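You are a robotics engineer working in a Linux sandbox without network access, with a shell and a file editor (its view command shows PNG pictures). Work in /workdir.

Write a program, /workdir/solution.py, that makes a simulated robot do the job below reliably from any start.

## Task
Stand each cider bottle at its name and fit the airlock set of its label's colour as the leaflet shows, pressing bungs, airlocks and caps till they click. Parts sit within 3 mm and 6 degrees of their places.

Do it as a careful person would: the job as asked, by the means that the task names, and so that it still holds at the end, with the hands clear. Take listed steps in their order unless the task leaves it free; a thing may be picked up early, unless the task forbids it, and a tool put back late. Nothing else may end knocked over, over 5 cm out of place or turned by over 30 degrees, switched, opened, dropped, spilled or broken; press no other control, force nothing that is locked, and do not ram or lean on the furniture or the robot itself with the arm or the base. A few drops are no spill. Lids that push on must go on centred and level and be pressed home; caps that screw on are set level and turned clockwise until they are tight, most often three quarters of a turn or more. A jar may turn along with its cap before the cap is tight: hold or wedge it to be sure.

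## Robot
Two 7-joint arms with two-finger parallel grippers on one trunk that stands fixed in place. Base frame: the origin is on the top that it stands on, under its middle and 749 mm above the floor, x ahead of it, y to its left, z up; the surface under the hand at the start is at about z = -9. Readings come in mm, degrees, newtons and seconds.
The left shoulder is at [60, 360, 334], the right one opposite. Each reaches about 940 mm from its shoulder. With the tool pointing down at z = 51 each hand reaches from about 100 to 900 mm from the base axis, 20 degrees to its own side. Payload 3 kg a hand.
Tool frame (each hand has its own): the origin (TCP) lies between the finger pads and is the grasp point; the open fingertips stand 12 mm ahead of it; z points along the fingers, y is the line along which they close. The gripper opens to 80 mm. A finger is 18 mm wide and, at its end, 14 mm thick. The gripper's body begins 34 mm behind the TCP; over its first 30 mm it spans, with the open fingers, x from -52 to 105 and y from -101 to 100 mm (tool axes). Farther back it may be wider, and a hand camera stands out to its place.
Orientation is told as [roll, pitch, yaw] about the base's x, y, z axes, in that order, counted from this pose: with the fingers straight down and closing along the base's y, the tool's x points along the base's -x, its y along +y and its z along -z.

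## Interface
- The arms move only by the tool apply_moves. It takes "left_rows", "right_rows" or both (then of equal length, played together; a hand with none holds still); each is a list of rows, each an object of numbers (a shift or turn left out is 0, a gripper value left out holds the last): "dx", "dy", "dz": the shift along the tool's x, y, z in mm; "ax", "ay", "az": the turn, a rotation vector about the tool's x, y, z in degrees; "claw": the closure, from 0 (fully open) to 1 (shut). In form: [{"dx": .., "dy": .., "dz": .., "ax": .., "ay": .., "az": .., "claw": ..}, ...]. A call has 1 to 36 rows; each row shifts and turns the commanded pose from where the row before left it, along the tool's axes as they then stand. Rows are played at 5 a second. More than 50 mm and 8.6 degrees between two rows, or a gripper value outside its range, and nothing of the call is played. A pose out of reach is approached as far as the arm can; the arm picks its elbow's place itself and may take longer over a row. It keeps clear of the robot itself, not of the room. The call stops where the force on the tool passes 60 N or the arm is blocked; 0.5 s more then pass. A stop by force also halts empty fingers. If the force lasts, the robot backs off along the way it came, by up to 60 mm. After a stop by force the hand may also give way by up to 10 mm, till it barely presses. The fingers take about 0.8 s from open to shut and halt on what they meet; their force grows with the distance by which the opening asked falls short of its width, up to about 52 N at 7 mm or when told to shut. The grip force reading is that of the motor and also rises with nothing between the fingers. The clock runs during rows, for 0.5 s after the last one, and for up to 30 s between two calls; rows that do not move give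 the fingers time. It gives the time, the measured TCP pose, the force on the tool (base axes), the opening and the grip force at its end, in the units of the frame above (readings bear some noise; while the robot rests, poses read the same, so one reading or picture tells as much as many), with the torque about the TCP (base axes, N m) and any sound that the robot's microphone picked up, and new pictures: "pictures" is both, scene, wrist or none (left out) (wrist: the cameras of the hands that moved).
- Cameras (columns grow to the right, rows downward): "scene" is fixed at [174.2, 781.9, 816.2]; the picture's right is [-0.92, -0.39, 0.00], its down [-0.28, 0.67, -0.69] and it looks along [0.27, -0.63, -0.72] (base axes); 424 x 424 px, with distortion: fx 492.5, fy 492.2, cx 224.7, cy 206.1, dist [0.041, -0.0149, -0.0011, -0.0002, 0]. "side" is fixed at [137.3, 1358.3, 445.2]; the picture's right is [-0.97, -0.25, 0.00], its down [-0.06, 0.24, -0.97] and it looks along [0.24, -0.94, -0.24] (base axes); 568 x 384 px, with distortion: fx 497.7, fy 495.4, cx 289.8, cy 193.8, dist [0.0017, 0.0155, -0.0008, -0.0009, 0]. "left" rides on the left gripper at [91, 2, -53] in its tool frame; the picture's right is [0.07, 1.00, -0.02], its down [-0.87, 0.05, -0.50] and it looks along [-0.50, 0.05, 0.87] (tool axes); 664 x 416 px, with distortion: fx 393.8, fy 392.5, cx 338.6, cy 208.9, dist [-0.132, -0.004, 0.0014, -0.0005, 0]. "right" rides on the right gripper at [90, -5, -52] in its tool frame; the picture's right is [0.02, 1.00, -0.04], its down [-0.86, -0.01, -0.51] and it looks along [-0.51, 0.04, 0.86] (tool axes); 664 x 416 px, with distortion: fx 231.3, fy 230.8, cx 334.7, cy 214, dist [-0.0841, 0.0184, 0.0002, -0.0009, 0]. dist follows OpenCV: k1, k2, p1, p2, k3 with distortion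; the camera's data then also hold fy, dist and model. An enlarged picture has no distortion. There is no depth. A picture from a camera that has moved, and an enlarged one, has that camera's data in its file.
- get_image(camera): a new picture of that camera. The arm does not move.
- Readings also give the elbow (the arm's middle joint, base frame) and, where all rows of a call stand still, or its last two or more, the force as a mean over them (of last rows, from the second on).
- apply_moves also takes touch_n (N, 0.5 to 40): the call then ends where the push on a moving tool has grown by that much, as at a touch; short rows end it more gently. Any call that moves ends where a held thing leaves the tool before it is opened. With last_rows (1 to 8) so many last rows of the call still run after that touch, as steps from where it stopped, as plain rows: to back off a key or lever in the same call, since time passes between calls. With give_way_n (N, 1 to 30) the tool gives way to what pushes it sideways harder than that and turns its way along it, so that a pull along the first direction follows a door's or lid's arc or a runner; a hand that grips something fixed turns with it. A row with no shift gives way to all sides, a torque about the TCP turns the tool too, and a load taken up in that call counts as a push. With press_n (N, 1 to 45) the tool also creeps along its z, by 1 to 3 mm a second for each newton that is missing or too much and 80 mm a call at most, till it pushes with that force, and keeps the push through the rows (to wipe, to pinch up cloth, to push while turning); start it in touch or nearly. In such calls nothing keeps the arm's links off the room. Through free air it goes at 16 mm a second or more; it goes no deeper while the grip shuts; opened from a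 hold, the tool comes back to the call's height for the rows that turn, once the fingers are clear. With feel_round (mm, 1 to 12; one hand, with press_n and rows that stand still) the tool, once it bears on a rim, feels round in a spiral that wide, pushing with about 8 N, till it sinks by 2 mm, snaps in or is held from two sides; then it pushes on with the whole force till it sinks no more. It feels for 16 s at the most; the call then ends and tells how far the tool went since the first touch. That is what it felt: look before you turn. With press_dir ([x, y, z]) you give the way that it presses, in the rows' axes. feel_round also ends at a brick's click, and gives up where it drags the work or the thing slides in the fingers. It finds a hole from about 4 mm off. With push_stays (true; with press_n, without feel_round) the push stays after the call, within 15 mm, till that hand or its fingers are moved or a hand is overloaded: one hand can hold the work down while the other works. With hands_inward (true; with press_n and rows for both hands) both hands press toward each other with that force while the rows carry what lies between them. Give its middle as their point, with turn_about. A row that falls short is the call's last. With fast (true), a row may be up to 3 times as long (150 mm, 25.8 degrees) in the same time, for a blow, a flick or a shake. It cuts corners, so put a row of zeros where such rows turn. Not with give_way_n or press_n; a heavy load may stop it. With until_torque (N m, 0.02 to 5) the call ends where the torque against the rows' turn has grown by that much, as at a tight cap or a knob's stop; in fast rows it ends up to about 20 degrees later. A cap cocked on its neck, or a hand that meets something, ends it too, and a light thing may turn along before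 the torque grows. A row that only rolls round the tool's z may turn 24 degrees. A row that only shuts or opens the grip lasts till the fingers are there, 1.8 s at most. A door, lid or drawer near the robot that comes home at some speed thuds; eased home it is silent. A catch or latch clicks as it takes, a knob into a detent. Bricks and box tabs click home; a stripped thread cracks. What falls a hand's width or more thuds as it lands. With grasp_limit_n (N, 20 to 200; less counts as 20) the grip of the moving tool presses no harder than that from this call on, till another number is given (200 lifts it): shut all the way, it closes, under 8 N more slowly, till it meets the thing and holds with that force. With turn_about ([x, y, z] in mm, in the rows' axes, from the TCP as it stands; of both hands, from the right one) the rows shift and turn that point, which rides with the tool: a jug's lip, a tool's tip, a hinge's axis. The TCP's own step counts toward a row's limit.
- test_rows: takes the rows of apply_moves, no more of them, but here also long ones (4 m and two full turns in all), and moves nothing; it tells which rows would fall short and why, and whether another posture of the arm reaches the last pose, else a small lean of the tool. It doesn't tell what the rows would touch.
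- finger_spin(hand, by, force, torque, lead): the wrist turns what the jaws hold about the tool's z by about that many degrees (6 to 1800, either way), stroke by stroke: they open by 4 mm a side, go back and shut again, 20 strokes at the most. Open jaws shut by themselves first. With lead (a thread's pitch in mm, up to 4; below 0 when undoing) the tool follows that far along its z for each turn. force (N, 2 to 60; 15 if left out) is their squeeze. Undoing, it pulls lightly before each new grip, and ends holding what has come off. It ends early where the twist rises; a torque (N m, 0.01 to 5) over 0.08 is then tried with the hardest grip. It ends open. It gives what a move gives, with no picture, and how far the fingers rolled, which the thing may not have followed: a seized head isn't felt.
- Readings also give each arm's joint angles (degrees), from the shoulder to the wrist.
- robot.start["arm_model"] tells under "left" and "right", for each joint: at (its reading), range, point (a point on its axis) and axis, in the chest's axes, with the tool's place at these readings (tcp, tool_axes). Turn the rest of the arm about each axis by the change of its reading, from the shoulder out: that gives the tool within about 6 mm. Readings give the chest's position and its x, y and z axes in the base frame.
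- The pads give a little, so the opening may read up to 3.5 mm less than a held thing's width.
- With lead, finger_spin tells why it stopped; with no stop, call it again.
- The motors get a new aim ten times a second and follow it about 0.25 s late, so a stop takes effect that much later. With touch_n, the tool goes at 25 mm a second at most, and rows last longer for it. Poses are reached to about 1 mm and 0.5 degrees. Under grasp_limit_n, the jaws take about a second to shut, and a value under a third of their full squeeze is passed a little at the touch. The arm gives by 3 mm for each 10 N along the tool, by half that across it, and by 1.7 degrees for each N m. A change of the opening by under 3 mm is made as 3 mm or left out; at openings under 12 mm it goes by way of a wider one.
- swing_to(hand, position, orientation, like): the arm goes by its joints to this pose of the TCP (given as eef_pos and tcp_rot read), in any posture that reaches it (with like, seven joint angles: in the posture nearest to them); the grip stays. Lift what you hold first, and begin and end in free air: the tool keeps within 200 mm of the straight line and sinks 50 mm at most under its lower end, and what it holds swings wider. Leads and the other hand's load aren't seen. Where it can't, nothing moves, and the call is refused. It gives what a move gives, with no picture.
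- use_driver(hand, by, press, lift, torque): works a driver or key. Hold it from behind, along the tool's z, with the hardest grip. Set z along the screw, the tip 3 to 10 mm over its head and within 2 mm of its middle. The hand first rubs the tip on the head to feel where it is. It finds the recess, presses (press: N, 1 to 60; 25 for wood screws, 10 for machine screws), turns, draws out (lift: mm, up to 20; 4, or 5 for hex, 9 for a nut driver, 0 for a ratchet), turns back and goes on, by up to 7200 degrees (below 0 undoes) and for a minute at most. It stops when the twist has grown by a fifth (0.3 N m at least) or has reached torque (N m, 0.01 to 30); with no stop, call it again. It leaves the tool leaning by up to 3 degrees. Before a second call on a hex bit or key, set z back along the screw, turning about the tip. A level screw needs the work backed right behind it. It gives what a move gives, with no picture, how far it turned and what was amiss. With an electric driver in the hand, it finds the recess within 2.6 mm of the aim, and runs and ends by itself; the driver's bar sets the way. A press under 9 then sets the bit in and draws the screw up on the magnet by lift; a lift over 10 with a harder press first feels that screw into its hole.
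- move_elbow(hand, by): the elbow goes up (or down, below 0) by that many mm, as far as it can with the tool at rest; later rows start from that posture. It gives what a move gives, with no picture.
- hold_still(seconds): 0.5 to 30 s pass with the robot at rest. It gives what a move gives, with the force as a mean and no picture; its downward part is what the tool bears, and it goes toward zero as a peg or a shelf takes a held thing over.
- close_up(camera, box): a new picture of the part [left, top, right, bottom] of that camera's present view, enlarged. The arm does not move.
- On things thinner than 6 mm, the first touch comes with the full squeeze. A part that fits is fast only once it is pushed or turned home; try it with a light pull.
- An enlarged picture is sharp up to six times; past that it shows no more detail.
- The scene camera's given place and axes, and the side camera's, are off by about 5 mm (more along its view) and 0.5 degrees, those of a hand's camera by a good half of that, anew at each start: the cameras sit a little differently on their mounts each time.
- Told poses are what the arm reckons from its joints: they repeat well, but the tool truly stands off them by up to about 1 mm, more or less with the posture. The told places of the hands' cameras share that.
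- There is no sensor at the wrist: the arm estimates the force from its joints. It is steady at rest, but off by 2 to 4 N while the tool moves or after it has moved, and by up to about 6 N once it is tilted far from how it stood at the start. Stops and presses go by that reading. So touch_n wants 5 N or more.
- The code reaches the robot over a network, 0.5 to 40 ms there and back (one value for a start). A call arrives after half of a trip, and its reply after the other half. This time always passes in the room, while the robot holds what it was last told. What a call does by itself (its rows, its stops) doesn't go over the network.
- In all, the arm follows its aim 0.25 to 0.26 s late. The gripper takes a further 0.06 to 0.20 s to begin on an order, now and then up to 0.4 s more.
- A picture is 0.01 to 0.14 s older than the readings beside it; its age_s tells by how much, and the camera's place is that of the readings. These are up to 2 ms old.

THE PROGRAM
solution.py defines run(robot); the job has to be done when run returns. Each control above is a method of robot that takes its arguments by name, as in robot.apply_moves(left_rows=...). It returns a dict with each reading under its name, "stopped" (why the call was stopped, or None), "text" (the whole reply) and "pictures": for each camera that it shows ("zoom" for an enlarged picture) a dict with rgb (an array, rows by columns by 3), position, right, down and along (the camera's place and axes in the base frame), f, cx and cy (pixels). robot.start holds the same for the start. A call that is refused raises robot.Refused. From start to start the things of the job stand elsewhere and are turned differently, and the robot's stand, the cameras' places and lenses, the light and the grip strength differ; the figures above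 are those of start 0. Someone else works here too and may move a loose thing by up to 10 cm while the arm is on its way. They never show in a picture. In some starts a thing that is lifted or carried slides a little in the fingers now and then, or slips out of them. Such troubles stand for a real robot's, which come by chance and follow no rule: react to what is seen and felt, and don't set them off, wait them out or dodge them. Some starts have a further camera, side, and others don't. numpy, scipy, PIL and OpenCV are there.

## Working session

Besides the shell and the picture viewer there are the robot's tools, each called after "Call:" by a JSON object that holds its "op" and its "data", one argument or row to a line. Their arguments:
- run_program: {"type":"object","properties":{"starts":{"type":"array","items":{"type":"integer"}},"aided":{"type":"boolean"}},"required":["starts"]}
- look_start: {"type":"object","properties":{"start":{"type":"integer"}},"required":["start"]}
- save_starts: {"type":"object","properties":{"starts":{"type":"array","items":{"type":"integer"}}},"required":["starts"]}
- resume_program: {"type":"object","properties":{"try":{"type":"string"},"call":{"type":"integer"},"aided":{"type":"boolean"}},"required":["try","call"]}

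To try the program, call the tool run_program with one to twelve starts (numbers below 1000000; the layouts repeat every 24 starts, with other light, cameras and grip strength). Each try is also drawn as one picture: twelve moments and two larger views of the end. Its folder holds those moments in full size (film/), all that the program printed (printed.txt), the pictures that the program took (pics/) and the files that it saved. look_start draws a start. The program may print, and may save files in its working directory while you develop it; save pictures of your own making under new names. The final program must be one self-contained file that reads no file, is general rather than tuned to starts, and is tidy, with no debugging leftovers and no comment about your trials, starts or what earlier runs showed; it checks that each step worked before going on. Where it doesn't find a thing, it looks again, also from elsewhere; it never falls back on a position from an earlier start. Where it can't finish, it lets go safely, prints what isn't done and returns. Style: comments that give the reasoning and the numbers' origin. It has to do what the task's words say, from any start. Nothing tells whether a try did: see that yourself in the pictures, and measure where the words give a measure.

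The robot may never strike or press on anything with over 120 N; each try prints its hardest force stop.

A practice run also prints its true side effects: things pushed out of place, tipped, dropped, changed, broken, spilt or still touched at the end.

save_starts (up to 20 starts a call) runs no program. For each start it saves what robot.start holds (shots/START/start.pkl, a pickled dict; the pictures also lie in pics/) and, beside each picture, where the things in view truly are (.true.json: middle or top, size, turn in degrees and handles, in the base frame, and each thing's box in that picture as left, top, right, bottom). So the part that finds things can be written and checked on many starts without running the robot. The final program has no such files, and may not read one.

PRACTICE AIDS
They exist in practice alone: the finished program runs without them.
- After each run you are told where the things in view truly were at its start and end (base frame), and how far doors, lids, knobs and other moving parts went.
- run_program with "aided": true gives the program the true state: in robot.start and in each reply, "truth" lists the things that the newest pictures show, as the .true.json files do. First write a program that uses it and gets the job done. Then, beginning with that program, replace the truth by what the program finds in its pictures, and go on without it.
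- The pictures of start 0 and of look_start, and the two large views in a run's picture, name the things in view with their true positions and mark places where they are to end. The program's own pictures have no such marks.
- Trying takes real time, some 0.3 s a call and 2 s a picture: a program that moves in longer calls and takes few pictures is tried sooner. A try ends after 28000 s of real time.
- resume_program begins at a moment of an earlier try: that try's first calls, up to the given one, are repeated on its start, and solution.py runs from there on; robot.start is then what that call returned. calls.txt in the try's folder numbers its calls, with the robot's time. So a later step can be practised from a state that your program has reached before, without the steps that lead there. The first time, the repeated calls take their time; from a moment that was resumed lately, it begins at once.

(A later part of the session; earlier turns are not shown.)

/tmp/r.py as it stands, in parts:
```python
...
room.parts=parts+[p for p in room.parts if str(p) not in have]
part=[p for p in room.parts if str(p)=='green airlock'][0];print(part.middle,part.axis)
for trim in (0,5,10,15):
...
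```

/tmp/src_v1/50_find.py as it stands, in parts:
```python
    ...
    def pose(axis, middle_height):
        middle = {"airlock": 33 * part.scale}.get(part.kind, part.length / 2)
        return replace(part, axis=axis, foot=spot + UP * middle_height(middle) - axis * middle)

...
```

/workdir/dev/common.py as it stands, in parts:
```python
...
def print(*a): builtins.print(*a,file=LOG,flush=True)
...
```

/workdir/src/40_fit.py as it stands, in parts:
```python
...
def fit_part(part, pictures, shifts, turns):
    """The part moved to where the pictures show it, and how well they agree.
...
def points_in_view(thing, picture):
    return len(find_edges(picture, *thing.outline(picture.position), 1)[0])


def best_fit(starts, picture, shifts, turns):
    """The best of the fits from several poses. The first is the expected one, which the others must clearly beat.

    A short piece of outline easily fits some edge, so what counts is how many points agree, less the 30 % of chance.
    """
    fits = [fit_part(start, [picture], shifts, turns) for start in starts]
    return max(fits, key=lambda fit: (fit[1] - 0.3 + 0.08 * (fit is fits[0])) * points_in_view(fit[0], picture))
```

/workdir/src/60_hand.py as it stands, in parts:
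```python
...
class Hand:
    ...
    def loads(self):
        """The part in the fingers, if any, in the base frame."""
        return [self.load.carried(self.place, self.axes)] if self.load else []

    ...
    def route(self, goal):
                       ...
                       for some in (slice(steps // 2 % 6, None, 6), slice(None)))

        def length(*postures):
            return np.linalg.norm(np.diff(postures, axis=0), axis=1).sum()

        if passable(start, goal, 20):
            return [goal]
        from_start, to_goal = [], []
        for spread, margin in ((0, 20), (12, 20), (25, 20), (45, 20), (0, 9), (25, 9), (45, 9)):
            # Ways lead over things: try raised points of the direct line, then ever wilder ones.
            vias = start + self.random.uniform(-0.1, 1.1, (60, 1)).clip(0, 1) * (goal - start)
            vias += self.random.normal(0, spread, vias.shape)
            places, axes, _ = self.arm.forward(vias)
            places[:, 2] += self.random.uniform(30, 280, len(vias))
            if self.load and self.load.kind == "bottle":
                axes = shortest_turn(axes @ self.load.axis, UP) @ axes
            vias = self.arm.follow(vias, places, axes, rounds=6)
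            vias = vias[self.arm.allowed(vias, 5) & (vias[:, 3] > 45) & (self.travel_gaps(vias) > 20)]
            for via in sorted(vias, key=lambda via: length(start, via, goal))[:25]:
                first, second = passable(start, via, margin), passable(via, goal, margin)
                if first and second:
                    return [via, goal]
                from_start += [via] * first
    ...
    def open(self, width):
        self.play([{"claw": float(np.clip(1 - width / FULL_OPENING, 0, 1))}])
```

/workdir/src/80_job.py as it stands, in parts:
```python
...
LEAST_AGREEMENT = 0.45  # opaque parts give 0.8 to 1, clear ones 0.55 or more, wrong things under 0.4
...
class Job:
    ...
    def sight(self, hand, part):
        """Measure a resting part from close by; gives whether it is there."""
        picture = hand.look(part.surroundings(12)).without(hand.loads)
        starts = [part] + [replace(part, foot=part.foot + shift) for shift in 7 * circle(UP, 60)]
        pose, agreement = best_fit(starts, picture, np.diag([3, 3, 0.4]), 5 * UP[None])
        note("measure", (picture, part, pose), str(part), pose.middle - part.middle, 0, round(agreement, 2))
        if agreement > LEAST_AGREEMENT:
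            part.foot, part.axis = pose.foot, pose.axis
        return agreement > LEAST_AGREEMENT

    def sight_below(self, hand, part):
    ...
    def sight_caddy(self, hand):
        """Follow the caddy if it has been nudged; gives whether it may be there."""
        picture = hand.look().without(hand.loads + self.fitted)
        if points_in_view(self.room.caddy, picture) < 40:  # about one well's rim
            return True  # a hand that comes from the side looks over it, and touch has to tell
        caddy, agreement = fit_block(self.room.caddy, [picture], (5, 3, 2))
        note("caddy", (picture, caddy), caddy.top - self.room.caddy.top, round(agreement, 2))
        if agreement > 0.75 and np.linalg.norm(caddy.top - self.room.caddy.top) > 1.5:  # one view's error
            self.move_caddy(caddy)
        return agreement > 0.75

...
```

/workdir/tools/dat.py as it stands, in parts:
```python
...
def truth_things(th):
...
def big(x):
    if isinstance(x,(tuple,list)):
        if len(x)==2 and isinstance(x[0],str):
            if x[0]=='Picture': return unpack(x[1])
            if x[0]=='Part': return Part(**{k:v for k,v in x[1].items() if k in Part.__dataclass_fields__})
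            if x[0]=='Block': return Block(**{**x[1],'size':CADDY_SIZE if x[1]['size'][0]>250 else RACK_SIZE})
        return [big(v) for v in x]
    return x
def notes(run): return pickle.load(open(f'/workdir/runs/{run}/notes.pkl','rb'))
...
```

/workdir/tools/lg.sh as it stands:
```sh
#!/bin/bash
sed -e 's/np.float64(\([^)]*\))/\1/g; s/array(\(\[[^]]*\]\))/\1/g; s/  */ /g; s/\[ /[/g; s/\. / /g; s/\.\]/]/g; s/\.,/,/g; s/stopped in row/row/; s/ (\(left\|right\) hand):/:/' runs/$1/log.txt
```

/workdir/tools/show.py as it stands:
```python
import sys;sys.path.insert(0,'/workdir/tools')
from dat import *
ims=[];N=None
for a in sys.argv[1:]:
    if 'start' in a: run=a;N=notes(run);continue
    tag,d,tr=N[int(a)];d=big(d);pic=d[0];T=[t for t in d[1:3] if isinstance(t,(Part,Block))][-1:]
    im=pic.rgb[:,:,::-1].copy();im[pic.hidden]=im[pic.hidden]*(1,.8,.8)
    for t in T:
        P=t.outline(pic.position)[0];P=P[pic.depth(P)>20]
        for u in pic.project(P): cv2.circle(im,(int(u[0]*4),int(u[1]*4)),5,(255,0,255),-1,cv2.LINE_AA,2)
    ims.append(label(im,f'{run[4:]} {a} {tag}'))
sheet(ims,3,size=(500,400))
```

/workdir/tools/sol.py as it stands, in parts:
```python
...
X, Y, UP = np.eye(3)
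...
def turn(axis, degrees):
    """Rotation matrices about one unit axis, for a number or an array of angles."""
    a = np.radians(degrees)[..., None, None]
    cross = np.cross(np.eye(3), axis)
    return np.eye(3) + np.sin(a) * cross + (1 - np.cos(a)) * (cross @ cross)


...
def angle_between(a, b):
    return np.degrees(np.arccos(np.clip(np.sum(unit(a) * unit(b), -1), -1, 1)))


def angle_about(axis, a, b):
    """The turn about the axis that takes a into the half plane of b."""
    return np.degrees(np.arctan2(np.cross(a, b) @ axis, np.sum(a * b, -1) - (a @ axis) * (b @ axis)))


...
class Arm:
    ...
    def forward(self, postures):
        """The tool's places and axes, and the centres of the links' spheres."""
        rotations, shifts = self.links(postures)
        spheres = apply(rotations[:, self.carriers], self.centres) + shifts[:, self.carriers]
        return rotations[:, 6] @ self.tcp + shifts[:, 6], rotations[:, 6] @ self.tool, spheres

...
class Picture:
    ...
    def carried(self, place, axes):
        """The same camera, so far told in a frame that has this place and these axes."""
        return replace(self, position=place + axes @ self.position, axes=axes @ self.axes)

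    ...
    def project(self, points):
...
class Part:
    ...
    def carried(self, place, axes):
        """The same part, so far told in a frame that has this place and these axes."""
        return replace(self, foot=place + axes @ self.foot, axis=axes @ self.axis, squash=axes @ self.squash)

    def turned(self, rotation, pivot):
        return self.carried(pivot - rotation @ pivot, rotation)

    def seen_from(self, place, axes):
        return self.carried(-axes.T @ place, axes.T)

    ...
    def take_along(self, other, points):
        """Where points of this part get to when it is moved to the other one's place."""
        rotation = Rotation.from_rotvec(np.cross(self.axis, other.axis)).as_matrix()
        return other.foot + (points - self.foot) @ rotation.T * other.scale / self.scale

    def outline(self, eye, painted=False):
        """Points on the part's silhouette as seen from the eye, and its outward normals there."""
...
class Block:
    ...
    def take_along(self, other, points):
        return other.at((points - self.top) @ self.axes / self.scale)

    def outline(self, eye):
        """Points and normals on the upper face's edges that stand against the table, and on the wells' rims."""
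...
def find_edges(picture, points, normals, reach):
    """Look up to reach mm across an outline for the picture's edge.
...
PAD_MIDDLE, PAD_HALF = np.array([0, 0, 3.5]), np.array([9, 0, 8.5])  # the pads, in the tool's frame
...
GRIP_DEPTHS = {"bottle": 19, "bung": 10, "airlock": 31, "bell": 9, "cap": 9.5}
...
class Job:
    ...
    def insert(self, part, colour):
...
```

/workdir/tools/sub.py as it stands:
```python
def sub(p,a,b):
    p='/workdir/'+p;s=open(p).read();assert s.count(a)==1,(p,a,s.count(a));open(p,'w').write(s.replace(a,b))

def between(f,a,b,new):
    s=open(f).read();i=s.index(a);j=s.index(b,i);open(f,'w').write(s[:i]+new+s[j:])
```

```bash
cd /workdir && sed -i "s/^part=\[p for p in room.parts if str(p)=='green airlock'\]\[0\];/part=[p for p in room.parts if str(p)=='green airlock'][0];part.foot,part.axis=old['green airlock'].foot,old['green airlock'].axis;/" /tmp/r.py && python3 /tmp/r.py | tail -n +2;  bash tools/lg.sh 035_start2034 | sed -n '246,277p' | cut -c1-170
```

```text
[ 727.33 -361.45   14.61] [ 0.29 -0.96  0.  ]
0 []
5 []
10 [(np.float64(6.5), 'right', array([1. , 0. , 0.3])), (np.float64(7.1), 'right', array([ 1.,  0., -0.]))]
 up [ 10.   5. -10. -21. -26. -32. -20. -10.   4.  12.  14.  29.  40.  40.  40.  40.] [ 13.  39. -12. 110. -14.  20. -89.]
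 back [ 10.  12.  12.  18.  17.  15.  18.  26.   5. -16. -36. -46. -45. -35. -16.  -9.]
 ok 2 6.2174577713012695
 up [  6.  -5. -26. -30. -31. -24. -18.  -9.   6.  11.  15.  29.  40.  40.  40.  40.] [  -4.   39.    4.  107.    1.   24. -109.]
 back [  6.   7.  16.  29.  36.  33.  34.  40.  40.  37.  19.   4.  -9. -16. -18. -17.]
 ok 1 5.99843430519104
15 [(np.float64(4.3), 'right', array([ 1.,  0., -0.])), (np.float64(4.8), 'right', array([1. , 0. , 0.3])), (np.float64(10.5), 'right', array([-0., -1., -0.])), (np.float64(11.7), 'right', array([0., 1., 0.]))]
 up [ 11.  -0. -26. -30. -31. -24. -18.  -9.   6.  11.  15.  34.  40.  40.  40.  40.] [  -4.   39.    4.  107.    1.   24. -109.]
 back [ 11.  12.  21.  34.  40.  38.  39.  40.  40.  37.  19.   4.  -9. -16. -18. -17.]
 ok 1 6.08808159828186
 up [ 15.  10.  -8. -21. -26. -32. -20. -10.   4.  12.  14.  34.  40.  40.  40.  40.] [ 13.  39. -12. 110. -14.  20. -89.]
 back [ 15.  17.  17.  23.  22.  20.  23.  26.   5. -16. -36. -46. -45. -35. -16.  -9.]
 ok 2 5.796164035797119
 620 apply l 741.5 [264.3 -226.6 242.4] F [-1.2 -0.1 20.4] w 16.1 
 621 apply l 742.2 [264.1 -226.2 242.6] F [-0.9 -1.1 11.3] w 16.1 
 622 apply l 742.9 [263.9 -225.9 242.7] F [-0.4 -1.8 7.6] w 15.9 
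 623 apply l 744.4 [263.2 -224.8 288.5] F [-1.3 -0.3 0.4] w 15.9 
 624 apply l 745.1 [263.9 -226.2 292.5] F [-0.2 -1.1 0.3] w 15.9 
#71 plan green airlock right 9.3 -75 [448.6 0 14.6] 
 632 apply r 765.6 [270.4 -723.6 463.2] F [1.5 -1.7 -0.1] w 43.9 
Setback with the green airlock: there is no clear way for the arm.
#72 plan green airlock right 13.1 -75 [448.6 0 14.6] 
 634 apply r 770.2 [270.4 -723.6 463.2] F [1.4 -1.7 -0.1] w 43.9 
Setback with the green airlock: there is no clear way for the arm.
#73 plan green airlock right 19.1 -75 [448.6 0 14.6] 
 636 apply r 775.0 [270.4 -723.6 463.2] F [1.3 -1.7 -0.1] w 43.9 
Setback with the green airlock: there is no clear way for the arm.
#74 plan green airlock right 25.1 -75 [448.6 0 14.6] 
 638 apply r 779.3 [270.4 -723.6 463.3] F [1.3 -1.7 -0.1] w 43.9 
Setback with the green airlock: there is no clear way for the arm.
#75 plan green airlock right 31.1 -75 [448.6 0 14.6] 
 640 apply r 783.7 [270.4 -723.6 463.2] F [1.4 -1.7 -0.1] w 43.9 
Setback with the green airlock: there is no clear way for the arm.
#76 plan green airlock right 37.1 -75 [448.6 0 14.6] 
 642 apply r 788.1 [270.4 -723.6 463.2] F [1.4 -1.7 -0.2] w 43.9 
#77 measure green airlock [1.9 0.3 0.1] 0 0.89 | err [0.2 -0 -0.3] prior [-1.7 -0.3 -0.4] tilt 0
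 652 apply r 799.8 [727.3 -356 69.5] F [-0.2 -2 -0.2] w 43.9 
 653 apply r 802.4 [727.2 -357 19.5] F [-0.4 -1.7 1.4] w 43.9 
 654 apply r 804.2 [727.2 -356.9 19.4] F [-0.3 -1.7 1.5] w 32.0 
 655 apply r 805.7 [726.5 -357.9 69.6] F [0.1 -1.5 -1.2] w 32.0 
#78 load green airlock [0.5 0 -0.6] 0.3 0.93 | err [0.1 0.2 0.6] prior [-0.2 0.2 -0.1] tilt 0
 670 apply r 821.8 [443.4 -0.3 33.5] F [-0.4 -1.7 0 ] w 32.0 
 671 apply r 824.3 [443.3 -0.2 19.1] F [-1.4 -0.8 -0.1] w 31.7 row 9: TOUCH 
 672 apply r 825.2 [443.3 -0.2 19 ] F [-1.4 -0.7 0 ] w 43.7 
 673 apply r 826.7 [443.4 -0.7 69 ] F [-0.3 -0.9 -0.9] w 43.7 
```

```bash
cd /workdir && python3 - <<'EOF'
import sys; sys.path.insert(0,'tools')
from sub import sub
sub('src/60_hand.py', '''        for spread, margin in ((0, 20), (12, 20), (25, 20), (45, 20), (0, 9), (25, 9), (45, 9)):
            # Ways lead over things: try raised points of the direct line, then ever wilder ones.
            vias = start + self.random.uniform(-0.1, 1.1, (60, 1)).clip(0, 1) * (goal - start)
            vias += self.random.normal(0, spread, vias.shape)
            places, axes, _ = self.arm.forward(vias)
            places[:, 2] += self.random.uniform(30, 280, len(vias))
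''', '''        for margin, (spread, aside) in product((20, 9), ((0, 0), (12, 0), (0, 150), (25, 0), (45, 0))):
            # Ways lead over things: try raised points of the direct line, then ever wilder ones.
            # From under something they lead sideways, near one of the ends.
            vias = start + self.random.normal(0.5, 2 if aside else 0.4, (60, 1)).clip(0, 1) * (goal - start)
            vias += self.random.normal(0, spread, vias.shape)
            places, axes, _ = self.arm.forward(vias)
            places += self.random.uniform((-aside, -aside, 30), (aside, aside, 280 - aside), places.shape)
''')
sub('src/40_fit.py', '''    A short piece of outline easily fits some edge, so what counts is how many points agree, less the 30 % of chance.
    """
    fits = [fit_part(start, [picture], shifts, turns) for start in starts]
    return max(fits, key=lambda fit: (fit[1] - 0.3 + 0.08 * (fit is fits[0])) * points_in_view(fit[0], picture))
''', '''    Some 30 % agree by chance, and a short piece of outline easily fits some edge: a pose that shows less of
    the part than the expected one counts for that much less.
    """
    fits = [fit_part(start, [picture], shifts, turns) for start in starts]
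    enough = max(points_in_view(starts[0], picture), 50)  # a rim has about 60 points
    return max(fits, key=lambda fit: (fit[1] - 0.3 + 0.12 * (fit is fits[0]))
               * min(points_in_view(fit[0], picture), enough))
''')
EOF
python3 tools/build.py dev/common.py dev/log.py; python3 /tmp/r.py | grep ok
cat > /tmp/ld.py <<'EOF'
import sys;sys.path.insert(0,'/workdir/tools')
import os;os.environ['OMP_NUM_THREADS']='1';os.environ['OPENBLAS_NUM_THREADS']='1'
from dat import *
from multiprocessing import Pool
S=pickle.load(open('data/loads.pkl','rb'))
def one(s):
    run,i,x,q=s;pic,ex,po=big(x[:3]);place,axes,opening=[np.array(v) for v in x[3:6]]
    load=ex.seen_from(place,axes);jaws=axes[:,1]
    depth=min((load.top-PAD_MIDDLE)@load.axis+np.abs(load.axis)@PAD_HALF,GRIP_DEPTHS[load.kind]);plumb=angle_about(jaws,ex.axis,UP)
    sl=np.arange(0,max(depth-2,1),6);F=[]
    for sw in (0.0,*np.arange(min(plumb,0)-24,max(plumb,0)+25,8)):
        for slide in sl:
            st=ex.turned(turn(jaws,sw),place).carried(-slide*UP,np.eye(3))
            p,a=fit_part(st,[pic],np.diag([1.5,.6,2])@axes.T,np.array([3*jaws,np.cross(jaws,ex.axis)]))
            F.append((a,points_in_view(p,pic),np.linalg.norm(q['centre']-p.middle),abs(q['tilt']-angle_between(p.axis,UP))))
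    return run,i,ex.kind,len(sl),points_in_view(ex,pic),np.linalg.norm(q['centre']-ex.middle),np.array(F)
with Pool(2) as P: R=P.map(one,S,4)
pickle.dump(R,open('data/lfits.pkl','wb'))
EOF
time python3 /tmp/ld.py
cat > /tmp/ev2.py <<'EOF'
import pickle,numpy as np
R=pickle.load(open('data/lfits.pkl','rb'))
def f(F): a=np.zeros(len(F));a[0]=1;return a
rules={'evid':lambda F,n:np.argmax((F[:,0]-.3+.08*f(F))*F[:,1]),
 'agree':lambda F,n:np.argmax(F[:,0]+.08*f(F)),
 'cap':lambda F,n:np.argmax((F[:,0]-.3+.12*f(F))*np.minimum(F[:,1],max(n,50))),
 'cap80':lambda F,n:np.argmax((F[:,0]-.3+.12*f(F))*np.minimum(F[:,1],max(n,80)))}
for nm,r in rules.items():
    bad=[]
    for run,i,k,ns,n,pe,F in R:
        j=r(F[:ns],n)
        if F[j,0]<=.75: j=r(F,n)
        e=F[j,2] if F[j,0]>.45 else pe
        if e>3.5 or (F[j,0]>.45 and F[j,3]>6): bad.append((run,i,k,n,round(float(pe),1),F[j].round(2).tolist()))
    print(nm,len(bad));[print('   ',b) for b in bad]
EOF
python3 /tmp/ev2.py
```

```text
 ok 5 5.32389497756958
 ok 2 7.204638719558716
 ok 1 10.542821645736694
 ok 2 8.54390835762024
evid 5
    ('031_start20', 19, 'bottle', 113, 66.6, [0.78, 185.0, 3.91, 0.53])
    ('031_start9', 22, 'bottle', 176, 7.9, [0.89, 178.0, 3.63, 0.18])
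    ('032_start2', 109, 'bell', 95, 1.5, [0.85, 92.0, 0.65, 6.4])
    ('032_start5', 167, 'cap', 0, 4.9, [0.44, 24.0, 5.1, 21.69])
    ('035_start2025', 96, 'bell', 97, 0.9, [0.89, 97.0, 4.02, 0.67])
agree 7
    ('031_start9', 22, 'bottle', 176, 7.9, [0.89, 178.0, 3.63, 0.18])
    ('032_start2', 109, 'bell', 95, 1.5, [0.85, 92.0, 0.65, 6.4])
    ('032_start22', 18, 'bottle', 117, 0.8, [0.79, 32.0, 7.29, 43.56])
    ('032_start5', 167, 'cap', 0, 4.9, [0.44, 24.0, 5.1, 21.69])
    ('034_start1021', 30, 'bottle', 127, 1.0, [0.79, 81.0, 9.12, 50.98])
    ('034_start2033', 59, 'airlock', 145, 0.8, [0.75, 116.0, 9.82, 46.61])
    ('035_start2025', 96, 'bell', 97, 0.9, [0.89, 97.0, 4.02, 0.67])
cap 5
    ('031_start18', 29, 'bottle', 150, 103.7, [0.36, 147.0, 106.37, 88.96])
    ('031_start9', 22, 'bottle', 176, 7.9, [0.89, 178.0, 3.63, 0.18])
    ('032_start2', 109, 'bell', 95, 1.5, [0.85, 92.0, 0.65, 6.4])
    ('032_start5', 167, 'cap', 0, 4.9, [0.44, 24.0, 5.1, 21.69])
    ('035_start2025', 96, 'bell', 97, 0.9, [0.89, 97.0, 4.02, 0.67])
cap80 5
    ('031_start18', 29, 'bottle', 150, 103.7, [0.36, 147.0, 106.37, 88.96])
    ('031_start9', 22, 'bottle', 176, 7.9, [0.89, 178.0, 3.63, 0.18])
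    ('032_start2', 109, 'bell', 95, 1.5, [0.85, 92.0, 0.65, 6.4])
    ('032_start5', 167, 'cap', 0, 4.9, [0.44, 24.0, 5.1, 21.69])
    ('035_start2025', 96, 'bell', 97, 0.9, [0.89, 97.0, 4.02, 0.67])
real	1m14.229s
user	2m25.266s
sys	0m0.301s
```

```bash
cd /workdir && python3 - <<'EOF'
import sys; sys.path.insert(0,'tools')
from sub import sub
sub('src/40_fit.py', '0.3 + 0.12 * (fit', '0.3 + 0.08 * (fit')
sub('src/80_job.py', '''        if agreement > LEAST_AGREEMENT:
            part.foot, part.axis = pose.foot, pose.axis
        return agreement > LEAST_AGREEMENT
''', '''        # A cap or bung in its seat gives over 0.9; the bare rim under it, which is nearly as wide, up to 0.5.
        there = agreement > (0.7 if part.state == "fitted" and part.kind in ("bung", "cap") else LEAST_AGREEMENT)
        if there:
            part.foot, part.axis = pose.foot, pose.axis
        return there
''')
EOF
sed -i 's/+.12\*f(F))\*np.minimum(F\[:,1\],max(n,50))/+.08*f(F))*np.minimum(F[:,1],max(n,50))/' /tmp/ev2.py; python3 /tmp/ev2.py | sed -n '/^cap /,/^cap80/p'
bash tools/lg.sh 035_start2043 | sed -n '/^#18/,/^#29/p' | grep -v -E "^(left|right)" | cut -c1-170; python3 tools/show.py 035_start2043 20 21 24 035_start1021 85 92 95
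```

```text
cap 4
    ('031_start9', 22, 'bottle', 176, 7.9, [0.89, 178.0, 3.63, 0.18])
    ('032_start2', 109, 'bell', 95, 1.5, [0.85, 92.0, 0.65, 6.4])
    ('032_start5', 167, 'cap', 0, 4.9, [0.44, 24.0, 5.1, 21.69])
    ('035_start2025', 96, 'bell', 97, 0.9, [0.89, 97.0, 4.02, 0.67])
cap80 5
#18 plan red bottle right 3.0 -12 None 
 255 apply r 291.5 [270.2 -723.7 464 ] F [-0.3 -0.8 1.8] w 40.9 
#19 measure red bottle [1.1 -0.1 0.1] 0 0.92 | err [0.2 0.3 -0.5] prior [-0.9 0.4 -0.6] tilt 0
 267 apply r 305.6 [311 350.8 184.4] F [0.9 -0.7 1.6] w 40.9 
 268 apply r 308.2 [311.7 351.4 134.6] F [0.4 -1.8 0.2] w 40.9 
 269 apply r 309.3 [311.8 351.4 134.6] F [0.3 -2.2 0.1] w 29.5 
 270 apply r 311.0 [311.4 351.3 184.1] F [-0.5 -1.7 -4.3] w 29.5 
#20 load red bottle [3.4 -0.5 -0 ] 3.0 0.66 | err [1 2.1 0.2] prior [1.1 5.4 -0.6] tilt 4
#21 caddy [-0 -3.4 0.1] 0.92 
 282 apply r 324.7 [282.6 -6.1 171.3] F [-0.2 0.2 0.5] w 29.0 
 283 apply r 326.4 [283.6 -5.1 163.1] F [1 -0.9 -0.8] w 29.0 row 6: TOUCH 
#22 touch [0.4 1.2 21.9] 
 284 apply r 343.6 [280.6 -6.3 162.6] F [1.3 2 6.1] w 29.0 t: 343.6
#23 FELT [-2.6 0 21.4] 
Setback with the red bottle: the red bottle did not find its seat.
 286 apply r 345.7 [280.7 -7.3 189.6] F [-0.2 0.3 -3.3] w 29.0 
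#24 load red bottle [-0.3 -0.4 -1.3] 0.5 0.68 | err [1 0.5 0.8] prior [0.3 0.3 -0.4] tilt 5
#25 caddy [0.5 0.9 -0 ] 0.82 
 292 apply r 350.3 [285 -9 169.3] F [-0.1 -1.6 -2.1] w 29.0 
 293 apply r 351.9 [285.5 -8.2 162.4] F [-0.6 -0.3 1.1] w 29.0 row 5: TOUCH 
#26 touch [0.1 1.1 22.4] 
 294 apply r 369.6 [289.9 -8.5 143.4] F [0.4 -2.3 -1.3] w 29.0 row 5: it sank and bears again, or is held from two sides t: 369.6
#27 FELT [4.5 0.8 3.4] 
 295 apply r 370.7 [289.9 -8.4 143.4] F [0 -1.7 1.5] w 41.1 
 296 apply r 372.3 [289.8 -8.7 193.8] F [1.2 -1.7 -0.5] w 40.9 
#28 measure red bottle [-0.5 3.5 0.1] 0 0.87 | err [0.6 0.3 0.2] prior [1.1 -3.1 0.1] tilt 0
#29 done red bottle home 
```

View /workdir/view/a.png

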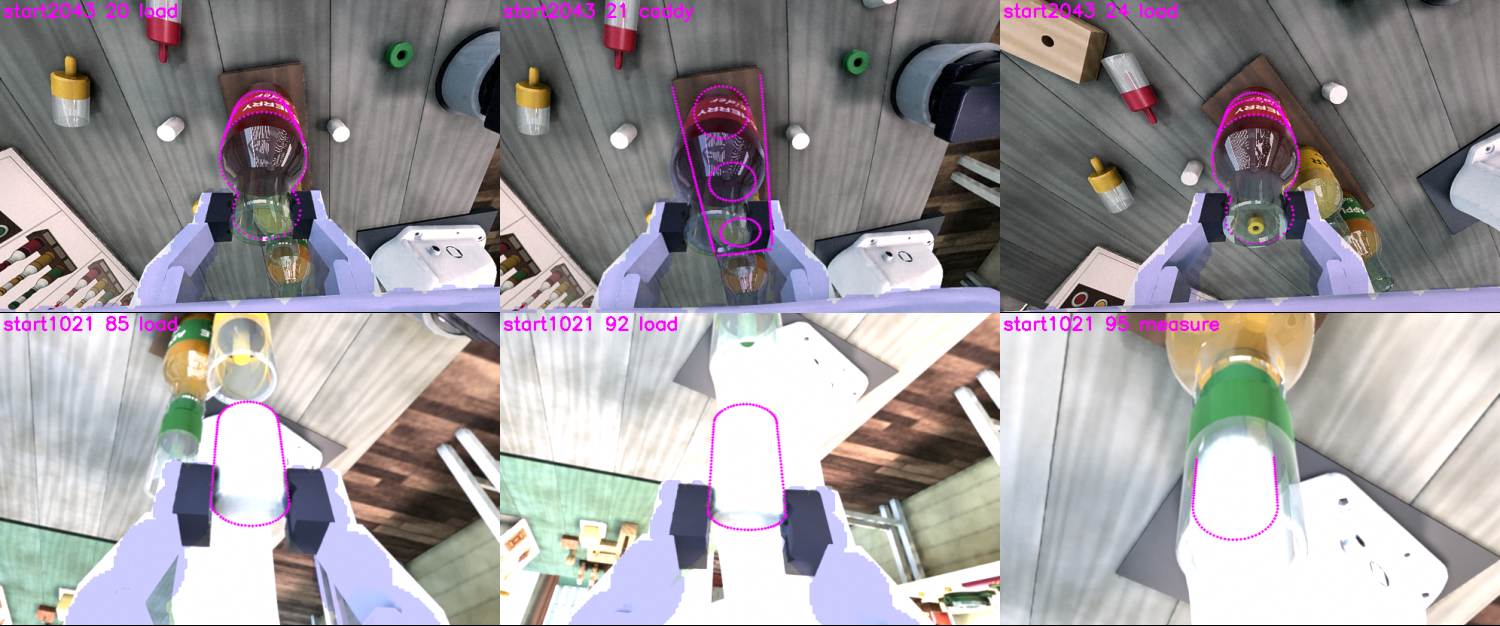

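```bash
cd /workdir && cat > /tmp/c.py <<'EOF'
import sys,glob,os;sys.path.insert(0,'/workdir/tools')
from dat import *
n=0
for d in sorted(glob.glob('runs/03[0-9]*')):
    try: N=notes(os.path.basename(d))
    except Exception: continue
    cur=None
    for i,(t,x,tr) in enumerate(N):
        if t=='calibrated': cur=big(x[0])
        if t=='search caddy': cur=big(x[1])
        if t=='caddy':
            pic,new=big(x);n+=1
            if np.linalg.norm(new.top-cur.top)>1.5:
                try: T=truth_things(tr)[0].top
                except Exception: T=np.nan
                P,_,nr,_=find_edges(pic,*cur.outline(pic.position),1)
                m=np.abs(np.sum((pic.project(cur.take_along(new,P))-pic.project(P))*nr,-1))
                print(d[5:],i,'old err',(cur.top-T)[:2],'new err',(new.top-T)[:2],len(P),'across',np.percentile(m,[50,80,95]) if len(m) else None)
print(n)
EOF
python3 /tmp/c.py
```

```text
030_start21 22 old err [-0.03  0.03] new err [-1.47  0.9 ] 43 across [0.89 1.21 1.58]
032_start7 30 old err [0.25 0.21] new err [-2.85  1.58] 23 across [1.85 2.14 2.21]
035_start2043 21 old err [0.46 0.03] new err [ 0.42 -3.37] 60 across [0.06 0.4  3.26]
035_start2043 25 old err [0.46 1.03] new err [ 0.91 -1.48] 96 across [0.54 0.55 1.55]
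121
```

```bash
cd /workdir && python3 - <<'EOF'
import sys; sys.path.insert(0,'tools')
from sub import sub
sub('src/80_job.py', '''        if agreement > 0.75 and np.linalg.norm(caddy.top - self.room.caddy.top) > 1.5:  # one view's error
''', '''        # One view past the bottle may be 4 mm off, and feeling round finds the well from that far.
        if agreement > 0.75 and np.linalg.norm(caddy.top - self.room.caddy.top) > 4:
''')
EOF
python3 tools/build.py dev/common.py dev/log.py; bash tools/lg.sh 035_start2021 | sed -n '/^#55/,/^#66/p' | grep -v -E "^(left|right)" | cut -c1-170; bash tools/lg.sh 035_start2018 | grep -B8 -A4 "no clear way" | cut -c1-170; cat src/50_find.py src/65_survey.py
```

```text
#55 plan yellow airlock right 9.4 90 [394 6 8.4] 
 510 apply r 620.8 [493.7 -14.5 114.5] F [3.9 0.3 1.8] w 42.9 
#56 measure yellow airlock [-0.2 -0.6 0 ] 0 0.87 | err [0.5 0.1 -0.2] prior [0.7 0.7 -0.3] tilt -1
 515 apply r 624.7 [430.6 31.6 61.7] F [3 -0.2 2.3] w 42.9 
 516 apply r 627.2 [431.7 30.8 12.6] F [0.7 0 2.1] w 42.9 
 517 apply r 628.4 [431.8 30.8 12.6] F [0.7 0 2.4] w 31.0 
 518 apply r 630.0 [431 30.4 62.2] F [0.7 0.6 -0.9] w 31.0 
#57 load yellow airlock [0.7 0.1 -0.4] 0.3 0.91 | err [0.4 -0.6 0.8] prior [0 -0 0.4] tilt -0
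 523 apply r 634.4 [375.4 25.1 27.4] F [0.8 1 2.5] w 31.0 
 524 apply r 637.1 [375 26 12.5] F [1.5 0.4 1.1] w 31.0 row 10: TOUCH 
 525 apply r 638.1 [375.2 25.9 12.4] F [2 0.9 1 ] w 43.2 
 526 apply r 639.6 [374.9 25.3 62.8] F [2 -0.1 -0.3] w 43.2 
#58 plan yellow airlock right 9.4 55 None 
 527 apply r 640.7 [374.9 25.4 62.7] F [1.8 -0.1 0.1] w 43.2 
#59 measure yellow airlock [-4.8 -2.3 -0 ] 0 0.9 | err [0.3 0.6 0.4] prior [5 3 0.4] tilt 0
 532 apply r 645.3 [371.8 21.2 61.6] F [1.2 0.1 0.9] w 43.2 
 533 apply r 647.7 [372.8 21.2 25 ] F [1.2 -1.3 2.7] w 43.2 row 7: TOUCH 
Setback with the yellow airlock: the hand did not get down to the yellow airlock.
 535 apply r 649.9 [372.2 21.6 60.3] F [0.3 0.8 -1.4] w 43.2 
#60 search yellow airlock 0 0.87 [390.5 4.2 8.4] [-0.7 0.7 0 ] 
#61 examine yellow airlock 3 0.72 [389.7 3.9 8.5] [-0.7 0.7 -0 ] 
#62 plan yellow airlock right 9.6 90 [391.6 0 8.4] 
 557 apply r 688.4 [427.7 -30.6 113.9] F [0.9 -0.2 0.1] w 43.2 
#63 measure yellow airlock [-0.4 -0.6 0 ] 0 0.95 | err [0.3 0.3 0.5] prior [0.7 0.9 0.5] tilt -0
 562 apply r 692.6 [370 22.7 61.8] F [2.1 1.8 -0.1] w 43.2 
 563 apply r 695.1 [369.2 23.6 12.3] F [-0.3 0.5 3.2] w 43.2 
 564 apply r 696.5 [369.2 23.6 12.3] F [-0.1 0.2 3.3] w 31.0 
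 565 apply r 698.0 [369.3 23.1 62.1] F [0.4 -1.1 -2.6] w 31.0 
#64 load yellow airlock [1.1 -0 -0.3] 2.4 0.83 | err [0.7 -0.3 0.7] prior [-0.4 -0.3 0.4] tilt -1
 570 apply r 703.2 [362.3 0 28.4] F [0.5 -0.9 -0.1] w 30.7 
 571 apply r 705.7 [363.2 -0.1 14.2] F [1.5 -0.6 2.2] w 30.7 row 10: TOUCH 
 572 apply r 706.6 [363.2 -0.1 14.2] F [1.7 -0.4 2 ] w 42.9 
 573 apply r 708.2 [361.9 -0.4 64.4] F [1.9 0.2 1 ] w 42.9 
#65 plan yellow airlock right 9.6 49 None 
 574 apply r 709.4 [362 -0.2 64.2] F [1.8 0.3 1 ] w 42.9 
 579 apply r 716.2 [337.4 -0.2 95.2] F [0.7 -1.5 -0.6] w 42.9 
#66 measure yellow airlock [-1.2 -4.4 0 ] 0 0.93 | err [0.3 -0.4 -0.5] prior [1.6 4 -0.6] tilt 0
#21 done green bottle home 
#22 plan red bottle right 1.0 0 None 
 281 apply r 306.3 [295.1 161.3 198.8] F [-1.6 -2.5 -0.8] w 42.0 
#23 measure red bottle [1.6 -0.6 0.1] 0 0.77 | err [-0.3 0.4 -0.4] prior [-2 1 -0.4] tilt 0
 288 apply r 313.7 [399.4 212.1 188.6] F [-0.4 -0.1 -0.2] w 42.0 
 289 apply r 316.2 [399.9 211.4 137.7] F [-0.9 -0.9 -2.1] w 42.0 
 290 apply r 317.8 [399.9 211.4 137.5] F [0.3 -0.8 0 ] w 31.2 
 291 apply r 319.5 [399.6 210.6 187.7] F [-0.8 -0.7 -7.8] w 31.2 
Setback with the red bottle: there is no clear way for the arm.
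#24 load red bottle [1 -0.1 -0.2] 0.3 0.8 | err [0.1 -0.1 0.4] prior [-0.5 0.7 0.2] tilt -0
#25 caddy [0.1 -0.1 -0.1] 0.93 
 304 apply r 334.6 [99.4 142.9 174.9] F [0.1 0.8 -6.4] w 31.2 
 305 apply r 337.7 [99.3 142.8 145.8] F [-2.8 -0.4 -8 ] w 31.2 row 12: TOUCH 

# ---------------------------------------------------------------------------------------------
# Finding things
# ---------------------------------------------------------------------------------------------

COLOURS = ("green", "yellow", "red")
# How parts can rest on the table, first as they are laid out; a bung on its side leans on flange and foot.
RESTING_TILTS = {"bottle": (0, 90), "bung": (0, 69, 180), "airlock": (90,), "bell": (0, 90), "cap": (0,)}


def tint(rgb, paint):
    """How much pixels are of the paint: a part's own come out about 1 higher than the grey table's."""
    r, g, b = np.moveaxis(rgb.astype(np.float32), -1, 0)
    if paint == "white":
        return np.log(np.minimum(np.minimum(r, g), b) + 10) / np.log(1.5)
    if paint == "red":
        lead = (r - np.maximum(g, b)) / 0.35
    elif paint == "green":
        lead = (g - np.maximum(r, b)) / 0.2
    elif paint == "yellow":
        lead = (np.minimum(r, g) - np.abs(r - g) / 2 - b) / 0.3
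    else:  # any cider or label
        lead = (np.maximum(r, g) - b) / 0.2
    return np.clip(lead / (np.maximum(r, g) + 20) - 0.15, 0, 2 if paint == "yellow" else 1)  # the rack is half yellow


def contrast(part, pictures, shifts=np.zeros((1, 3)), blur=1.5):
    """For each shift of the part, how much more of its colour lies just inside its outline than outside."""
    total, weight = np.zeros(len(shifts)), np.full(len(shifts), 0.01)
    for picture in pictures:
        depth = picture.depth(part.middle)
        if depth > 30 and picture.shows(picture.project(part.surroundings(0))).any():
            points, normals = (array[::2] for array in part.outline(picture.position, painted=True))
            step = max(blur, part.radius / 8, 1.3 * depth / picture.focal[0])
            inner, outer = (picture.project(points + shifts[:, None] + k * step * normals) for k in (-1, 1))
            seen = picture.shows(outer) / step / len(points)
            rise = tint(sample(picture.rgb, inner), part.paint) - tint(sample(picture.rgb, outer), part.paint)
            total += np.sum(rise.clip(-1, 1) * seen, 1)
            weight += np.sum(seen, 1)
    return total / weight


def overlay(pictures, grid, measure):
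    """A map of measure(colours, picture) over a level grid: the mean of the pictures, steep views counting most."""
    total, weight = np.zeros((2,) + grid.shape[:2])
    for picture in pictures:
        pixels = picture.project(grid)
        seen = picture.shows(pixels) * (picture.depth(grid) > 30) * unit(picture.position - grid)[..., 2] ** 6
        total += measure(sample(picture.rgb, pixels), picture.rgb[::4, ::4]) * seen
        weight += seen
    return total / (weight + 0.01)


def colour_spots(room, pictures, paint, corners):
    """The places on the table where the pictures show a spot of the paint; best first."""
    def spotted(colours, whole):
        # The top hat drops what is wider than a part: grass, the watering can, the leaflet.
        return ndimage.white_tophat(np.maximum(tint(colours, paint), np.median(tint(whole, paint))), width // 4)

    height, width = (70, 90) if paint == "cider" else (22, 50)
    grid = level_grid(corners, 4, room.table + height)
    spots = ndimage.gaussian_filter(overlay(pictures, grid, spotted), width / 36)
    peaks = (spots == ndimage.maximum_filter(spots, 9)) & (spots > 0.1) & room.on_table(grid)
    places = grid[peaks][np.argsort(-spots[peaks])]
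    return places[gaps(room.stand, places, 0.0) > 0] - height * UP


def resting_poses(part, spot, tilts, headings=18):
    """The part resting at these tilts, with its core over a spot of a level surface."""
    radii, heights = PROFILES[part.kind].T * part.scale
    for leaning in turn(Y, np.array(tilts, float)) @ UP:
        lowest = np.min((heights - part.core_height) * leaning[2] - radii * leaning[0])
        for axis in turn(UP, np.linspace(0, 360, max(round(headings * leaning[0]), 1), endpoint=False)) @ leaning:
            yield replace(part, axis=axis, foot=spot - lowest * UP - axis * part.core_height)


def best_shift(pose, pictures, reach, rises=(0.0,)):
    """The pose shifted level by up to reach mm, and by one of the rises, for the best contrast: (contrast, pose)."""
    shifts = np.vstack([level_grid([(-reach, -reach), (reach, reach)], reach / 3, z).reshape(-1, 3) for z in rises])
    scores = contrast(pose, pictures, shifts, blur=max(1.5, reach / 4))
    return scores.max(), replace(pose, foot=pose.foot + shifts[scores.argmax()])


def ranked(matches):
    return sorted(matches, key=lambda match: -match[0])


def best_match(poses, pictures, reach):
    """Of these poses, each moved a little on the table, the one with the best contrast: (contrast, pose)."""
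    rough = ranked(best_shift(pose, pictures, reach) for pose in poses)[:3]
    return ranked(best_shift(pose.turned(turn(UP, angle), pose.core), pictures, reach / 4) for _, pose in rough
                  for angle in ((-7.0, 0.0, 7.0) if pose.lying else (0.0,)))[0]


def nearest_views(pictures, spot, count=6):
    seen = [picture for picture in pictures if picture.depth(spot) > 30 and picture.shows(picture.project(spot))]
    return sorted(seen, key=lambda picture: np.linalg.norm(picture.position - spot) ** 2 / picture.focal[0])[:count]


def likely_poses(room, pictures, part, corners, tilts):
    """For each spot of the part's colour, the resting pose that suits the pictures best: (contrast, pose)."""
    # Many things are white or brown like cider, few have the plastic's colours.
    spots = colour_spots(room, pictures, part.paint, corners)[:8 if part.paint in COLOURS else 30]
    trials = [list(resting_poses(part, spot, tilts)) for spot in spots]
    if part.kind == "airlock":  # one that stands in the rack shows little colour from above
        trials += [[replace(part, foot=foot, axis=UP)] for foot in room.on_rack((-1, 0, 1), SUNK["airlock"])]
    for poses in trials:
        score, pose = best_match(poses, nearest_views(pictures, poses[0].core), max(12, 0.8 * part.radius))
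        if part.kind != "bottle" or label_colour(pose, pictures) == part.colour:
            yield score, pose


def find_parts(room, pictures, wanted):
    """Move the wanted parts to where the pictures show them as they are laid out; gives their contrasts."""
    matches = [match for part in {str(part): part for part in wanted}.values()
               for match in likely_poses(room, pictures, part, WORKPLACE, RESTING_TILTS[part.kind][:1])]
    found = {}
    for score, pose in ranked(matches):
        alike = [part for part in wanted if part.state == "missing" and str(part) == str(pose)]
        if alike and score > 0.15 and room.is_vacant(pose):  # the bare table gives up to 0.15
            alike[0].foot, alike[0].axis, alike[0].state = pose.foot, pose.axis, "loose"
            found[alike[0]] = score
    return found


def any_pose(part, pictures):
    """How a part rests, even aslant on another thing, from close-ups all round it: (agreement, pose)."""
    reach = max(12, 0.7 * part.radius)
    poses = [replace(pose, foot=pose.foot + part.core - pose.core)
             for pose in resting_poses(part, part.core, range(0, 181, 18), 20)]
    rough = ranked(best_shift(pose, pictures, reach, np.arange(-12, 37, 6)) for pose in poses)[:24]
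    fine = ranked(best_shift(pose, pictures, reach / 4, (-3, -1.5, 0, 1.5, 3)) for _, pose in rough)[:12]
    fits = [fit_part(pose, pictures, 3 * np.eye(3), 10 * frame_along(pose.axis).T[:2])
            for pose in [pose for _, pose in fine] + [part]]
    pose, agreement = max(fits, key=lambda fit: fit[1])
    if abs(pose.axis[2]) > 0.997:  # within the 4 degrees to which a tilt is measured
        pose = pose.turned(shortest_turn(pose.axis, UP * np.sign(pose.axis[2])), pose.middle)
    if part.kind in ("bell", "cap"):  # their outlines are the same both ways up
        pose = min(pose, pose.flipped, key=lambda pose: hollowness(pose, pictures))
    return agreement, pose


def hollowness(part, pictures):
    """How unevenly the part's top is lit. An open end gives about 0.2, an unseen one counts as 0.08."""
    rings = np.multiply.outer((0.3, 0.5, 0.65, 0.8), circle(part.axis, 10))
    total, weight = 0.08 * 0.01, 0.01
    for picture in pictures:
        pixels = picture.project(part.top + part.radius * rings)
        facing = max(unit(picture.position - part.top) @ part.axis - 0.15, 0) * picture.shows(pixels).all()
        light = np.log(sample(picture.rgb, pixels).mean(-1) + 10)
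        total += facing * np.mean(np.abs(light - np.median(light)))
        weight += facing
    return total / weight


def label_colour(bottle, pictures):
    normals = circle(bottle.axis, 10)
    heights = np.linspace(*LABEL, 10)[1:-1] * bottle.scale
    points = bottle.foot + heights[:, None, None] * bottle.axis + bottle.radius * normals
    totals = np.zeros(len(COLOURS))
    for picture in pictures:
        pixels = picture.project(points)
        facing = np.sum(unit(picture.position - points) * normals, -1).clip(0) ** 2
        facing *= picture.shows(pixels) * (picture.depth(points) > 30)
        totals += [np.sum(tint(sample(picture.rgb, pixels), colour) * facing) for colour in COLOURS]
    return COLOURS[totals.argmax()]


def find_block(room, pictures, size, scale):
    """Find the caddy or the rack as a patch of its size, raised and unlike the table; then fit it to the pictures."""
    def brown_or_dark(colours, whole):
        darker = np.median(tint(whole, "white")) - tint(colours, "white") - 1  # shadows take up to a third of the light
        return np.maximum(tint(colours, "cider"), darker).clip(0, 1)

    grid = level_grid(WORKPLACE, 5, room.table + size[2] * scale)
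    raised = np.nan_to_num(2.2 - np.abs(room.relief - size[2]) / 10).clip(0, 1)
    likely = 0.75 * (raised + overlay(pictures, grid, brown_or_dark) * room.on_table(grid)) - 0.5
    likely[gaps(room.stand + (room.caddy.solids() if room.caddy else []), grid - 15 * UP, 0.0) < 5] = -0.5
    yaws = np.arange(0, 180, 4.0)
    around = level_grid([(-180, -180), (180, 180)], 5)
    outsides = [Box(np.zeros(3), turn(UP, yaw), size * scale / 2).distance(around) for yaw in yaws]
    scores = np.array([cv2.filter2D(likely, -1, (out < 0) - 0.5 * ((out > 5) & (out < 20))) for out in outsides])
    fits = []
    while len(fits) < 24 and not any(agreement > 0.85 for _, agreement in fits):  # other things give up to 0.5
        yaw, *cell = np.unravel_index(scores.argmax(), scores.shape)
        block = Block(size, grid[tuple(cell)], yaws[yaw], scale)
        views = nearest_views(pictures, block.top, 10)
        for shift in (0, -18, 18):  # the patch's ends are ragged, so the fit begins from several places along it
            fitted, agreement = fit_block(replace(block, top=block.at(shift * X)), views, (14, 10, 6, 4, 3))
            if size is CADDY_SIZE:  # the kit's scale and the cameras' errors are not known yet
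                fitted, _, agreement = calibrate(fitted, views)
            fits.append((fitted, agreement))
        alike = np.abs((yaws - block.yaw + 90) % 180 - 90) < 15
        scores[alike[:, None, None] & (np.linalg.norm(grid - block.top, axis=-1) < 40)] = -np.inf
    return max(fits, key=lambda fit: fit[1])

# ---------------------------------------------------------------------------------------------
# Looking round before the work
# ---------------------------------------------------------------------------------------------

# For the left camera: x, y and how far ahead it looks. The first four are near the robot and show
# the tall things before the hand flies over them; with the last two they cover its half of the table.
SURVEY_STATIONS = ((270, 140, 400), (200, 150, 0), (210, 500, 0), (280, 440, 400), (500, 480, 0), (500, 160, 0))
SURVEY_HEIGHT = 530.0


def survey(hands):
    """Look at the whole table: gives its points, by stereo, and pictures of it."""
    maps, views = [], []
    for hand in hands:
        hand.other.park()
        for x, y, ahead in SURVEY_STATIONS:
            below = np.array([x, y * hand.side, 0.0])
            try:
                hand.go(*hand.viewpoints(below + (ahead + 1) * X, [below + SURVEY_HEIGHT * UP], (-90, 90)))
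            except Trouble:
                continue  # the stations overlap, so the others see most of it
            hand.rest()
            first = hand.look()
            hand.move(hand.place + first.axes @ (35, 35, 0))  # aslant, so that the table's grain can be matched
            hand.rest()
            maps.append(depth_map(first, hand.look()))
            views.append(first)
            if not ahead:
                views.append(hand.look(below + np.outer((-230, 230), X + Y)))
    return agreed_points(maps), views


def calibration_views(hand, caddy):
    """The caddy from above, with the hand turned four ways, and aslant from four sides.

    Turning the hand turns the camera's error with it, which tells it from the caddy's place;
    near and far views tell an error along the camera's axis from the caddy's size.
    """
    hand.other.park()
    for lean, azimuth, distance in ((0, 0, 250), (0, 90, 150), (0, 180, 250), (0, 270, 150),
                                    (35, 270, 230), (35, 180, 230), (35, 90, 230), (35, 0, 230)):
        heading = turn(UP, caddy.yaw + azimuth) @ X
        places, axes = hand.viewpoints(caddy.top, caddy.top + offsets([distance], [lean], [caddy.yaw + azimuth]),
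                                       range(0, 360, 15))
        try:
            hand.go(places, axes, 0 if lean else (angle_between(axes[:, :, 0] * (1, 1, 0), heading) / 25) ** 2)
        except Trouble:
            continue
        hand.rest()
        yield hand.look()


def offsets(distances, leans, azimuths):
    return np.array([turn(UP, azimuth) @ turn(Y, lean) @ UP * distance
                     for distance in distances for lean in leans for azimuth in azimuths])


def look_from(hands, target, ways, skip=(), dislike=0.0):
    """Aim a camera at the target from the easiest of these offsets with a free line of sight; gives the hand."""
    rolls = (-90, 0, 90, 180)
    sight = hands[0].room.gaps(target + np.linspace(0.15, 1, 15)[:, None] * ways[:, None], 0.0, skip).min(1)
    dislike = np.repeat(dislike + np.maximum(30 - sight, 0) / 3, len(rolls))
    poses = {hand: hand.viewpoints(target, target + ways, rolls) for hand in hands}
    for hand in sorted(hands, key=lambda hand: np.min(hand.reach(*poses[hand])[1] + dislike) + hand.is_parked):
        try:
            hand.other.park()
            hand.go(*poses[hand], dislike)
        except Trouble:
            continue
        hand.rest()
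        return hand
    raise Trouble("no camera can be brought to look there")


CIDERS = {"green": "APPLE", "yellow": "PEAR", "red": "CHERRY"}  # what the label of each colour says
WELLS = (0, -1, 1)
# Width and height of each name on the caddy's plates, whose middles lie 14.4 mm under its top edge.
LETTERING = {"APPLE": (68, 14.4), "PEAR": (64, 16.8), "CHERRY": (68, 12)}
PLATE_PIXEL = 0.4


def plate_points(caddy, side, well):
    """Points of the caddy's long face under a well, laid out as a picture of it from outside."""
    along, down = np.meshgrid(np.arange(-39, 39, PLATE_PIXEL), np.arange(2, 27, PLATE_PIXEL))
    across = np.full(down.shape, side * CADDY_SIZE[1] / 2)
    return caddy.at(np.stack([well * WELL_PITCH - side * along, across, -down], -1))


def strokes(ink, seen):
    """The seen part of some lettering, blurred so that the typeface hardly matters, and rid of shadows."""
    fine, coarse = (ndimage.gaussian_filter(ink * seen, width) / (ndimage.gaussian_filter(seen, width) + 1e-6)
                    for width in (2, (2, 12)))
    return (fine - coarse) * seen


def printed(name):
    ink = cv2.putText(np.zeros((80, 400), np.uint8), name, (10, 65), cv2.FONT_HERSHEY_DUPLEX, 2, 1, 6)
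    x, y, width, height = cv2.boundingRect(ink)
    size = [round(length / PLATE_PIXEL) for length in LETTERING[name]]
    ink = cv2.resize(1.0 * ink[y:y + height, x:x + width], size, interpolation=cv2.INTER_AREA)
    ink = np.pad(ink, [2 * [23 - size[1] // 2], 2 * [90 - size[0] // 2]])  # 3 mm less all round than is sampled
    return strokes(ink, np.ones_like(ink))


def read_plate(picture, points):
    """The colour of the label whose name stands at these points, if half of it can be seen; else None."""
    def correlate(image, pattern):
        return cv2.matchTemplate(image.astype(np.float32), pattern.astype(np.float32), cv2.TM_CCORR)

    pixels = picture.project(points)
    seen = 1.0 * ndimage.binary_erosion(picture.shows(pixels), iterations=4)
    face = strokes(-np.log(sample(picture.rgb, pixels).mean(-1) + 10), seen)
    for colour, name in CIDERS.items():
        word = printed(name)
        scale = np.sqrt((correlate(face ** 2, np.ones_like(word)) + 1) * (correlate(seen, word ** 2) + 1))
        if seen.mean() > 0.35 and np.max(correlate(face, word) / scale) > 0.65:  # 0.85 if right, 0.3 if wrong
            return colour
    return None


def read_names(hands, pictures):
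    """For each label's colour, the number of the well (-1, 0 or 1) whose plate bears that cider's name."""
    room, caddy = hands[0].room, hands[0].room.caddy
    names = {-1: {}, 1: {}}  # only one of the long sides has plates

    def read(picture, side):
        outward, middle = caddy.axes[:, 1] * side, caddy.at(side * CADDY_SIZE * Y / 2)
        if unit(picture.position - middle) @ outward > 0.15:
            picture = picture.without([part for part in room.parts if (part.middle - middle) @ outward > 0])
            for well in WELLS:
                if colour := read_plate(picture, plate_points(caddy, side, well)):
                    names[side][colour] = well

    for picture, side in product(pictures, names):
        read(picture, side)
    for whim, well, side in product((1, 5, 9), WELLS, names):  # later looks are from ever less obvious places
        if len(names[side]) < 2 and well not in names[side].values() and not names[-side]:
            points = plate_points(caddy, side, well).reshape(-1, 3)
            ways = offsets((210, 330), (20, 35, 50), caddy.yaw + 90 * side + np.arange(-60, 61, 20))
            dislike = 12 * (1 - unit(ways) @ caddy.axes[:, 1] * side) + hands[0].random.uniform(0, whim, len(ways))
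            with suppress(Trouble):
                read(look_from(hands, points.mean(0), ways, [caddy], dislike).look(2 * points - points.mean(0)), side)
            note("plates", None, side, well, names)
    wells = max(names.values(), key=len)
    if len(set(wells.values())) < 2:  # two names settle the third, which saves a look where there is no room for it
        raise Trouble("the names on the caddy cannot be read")
    return {colour: wells.get(colour, -sum(wells.values())) for colour in COLOURS}
```

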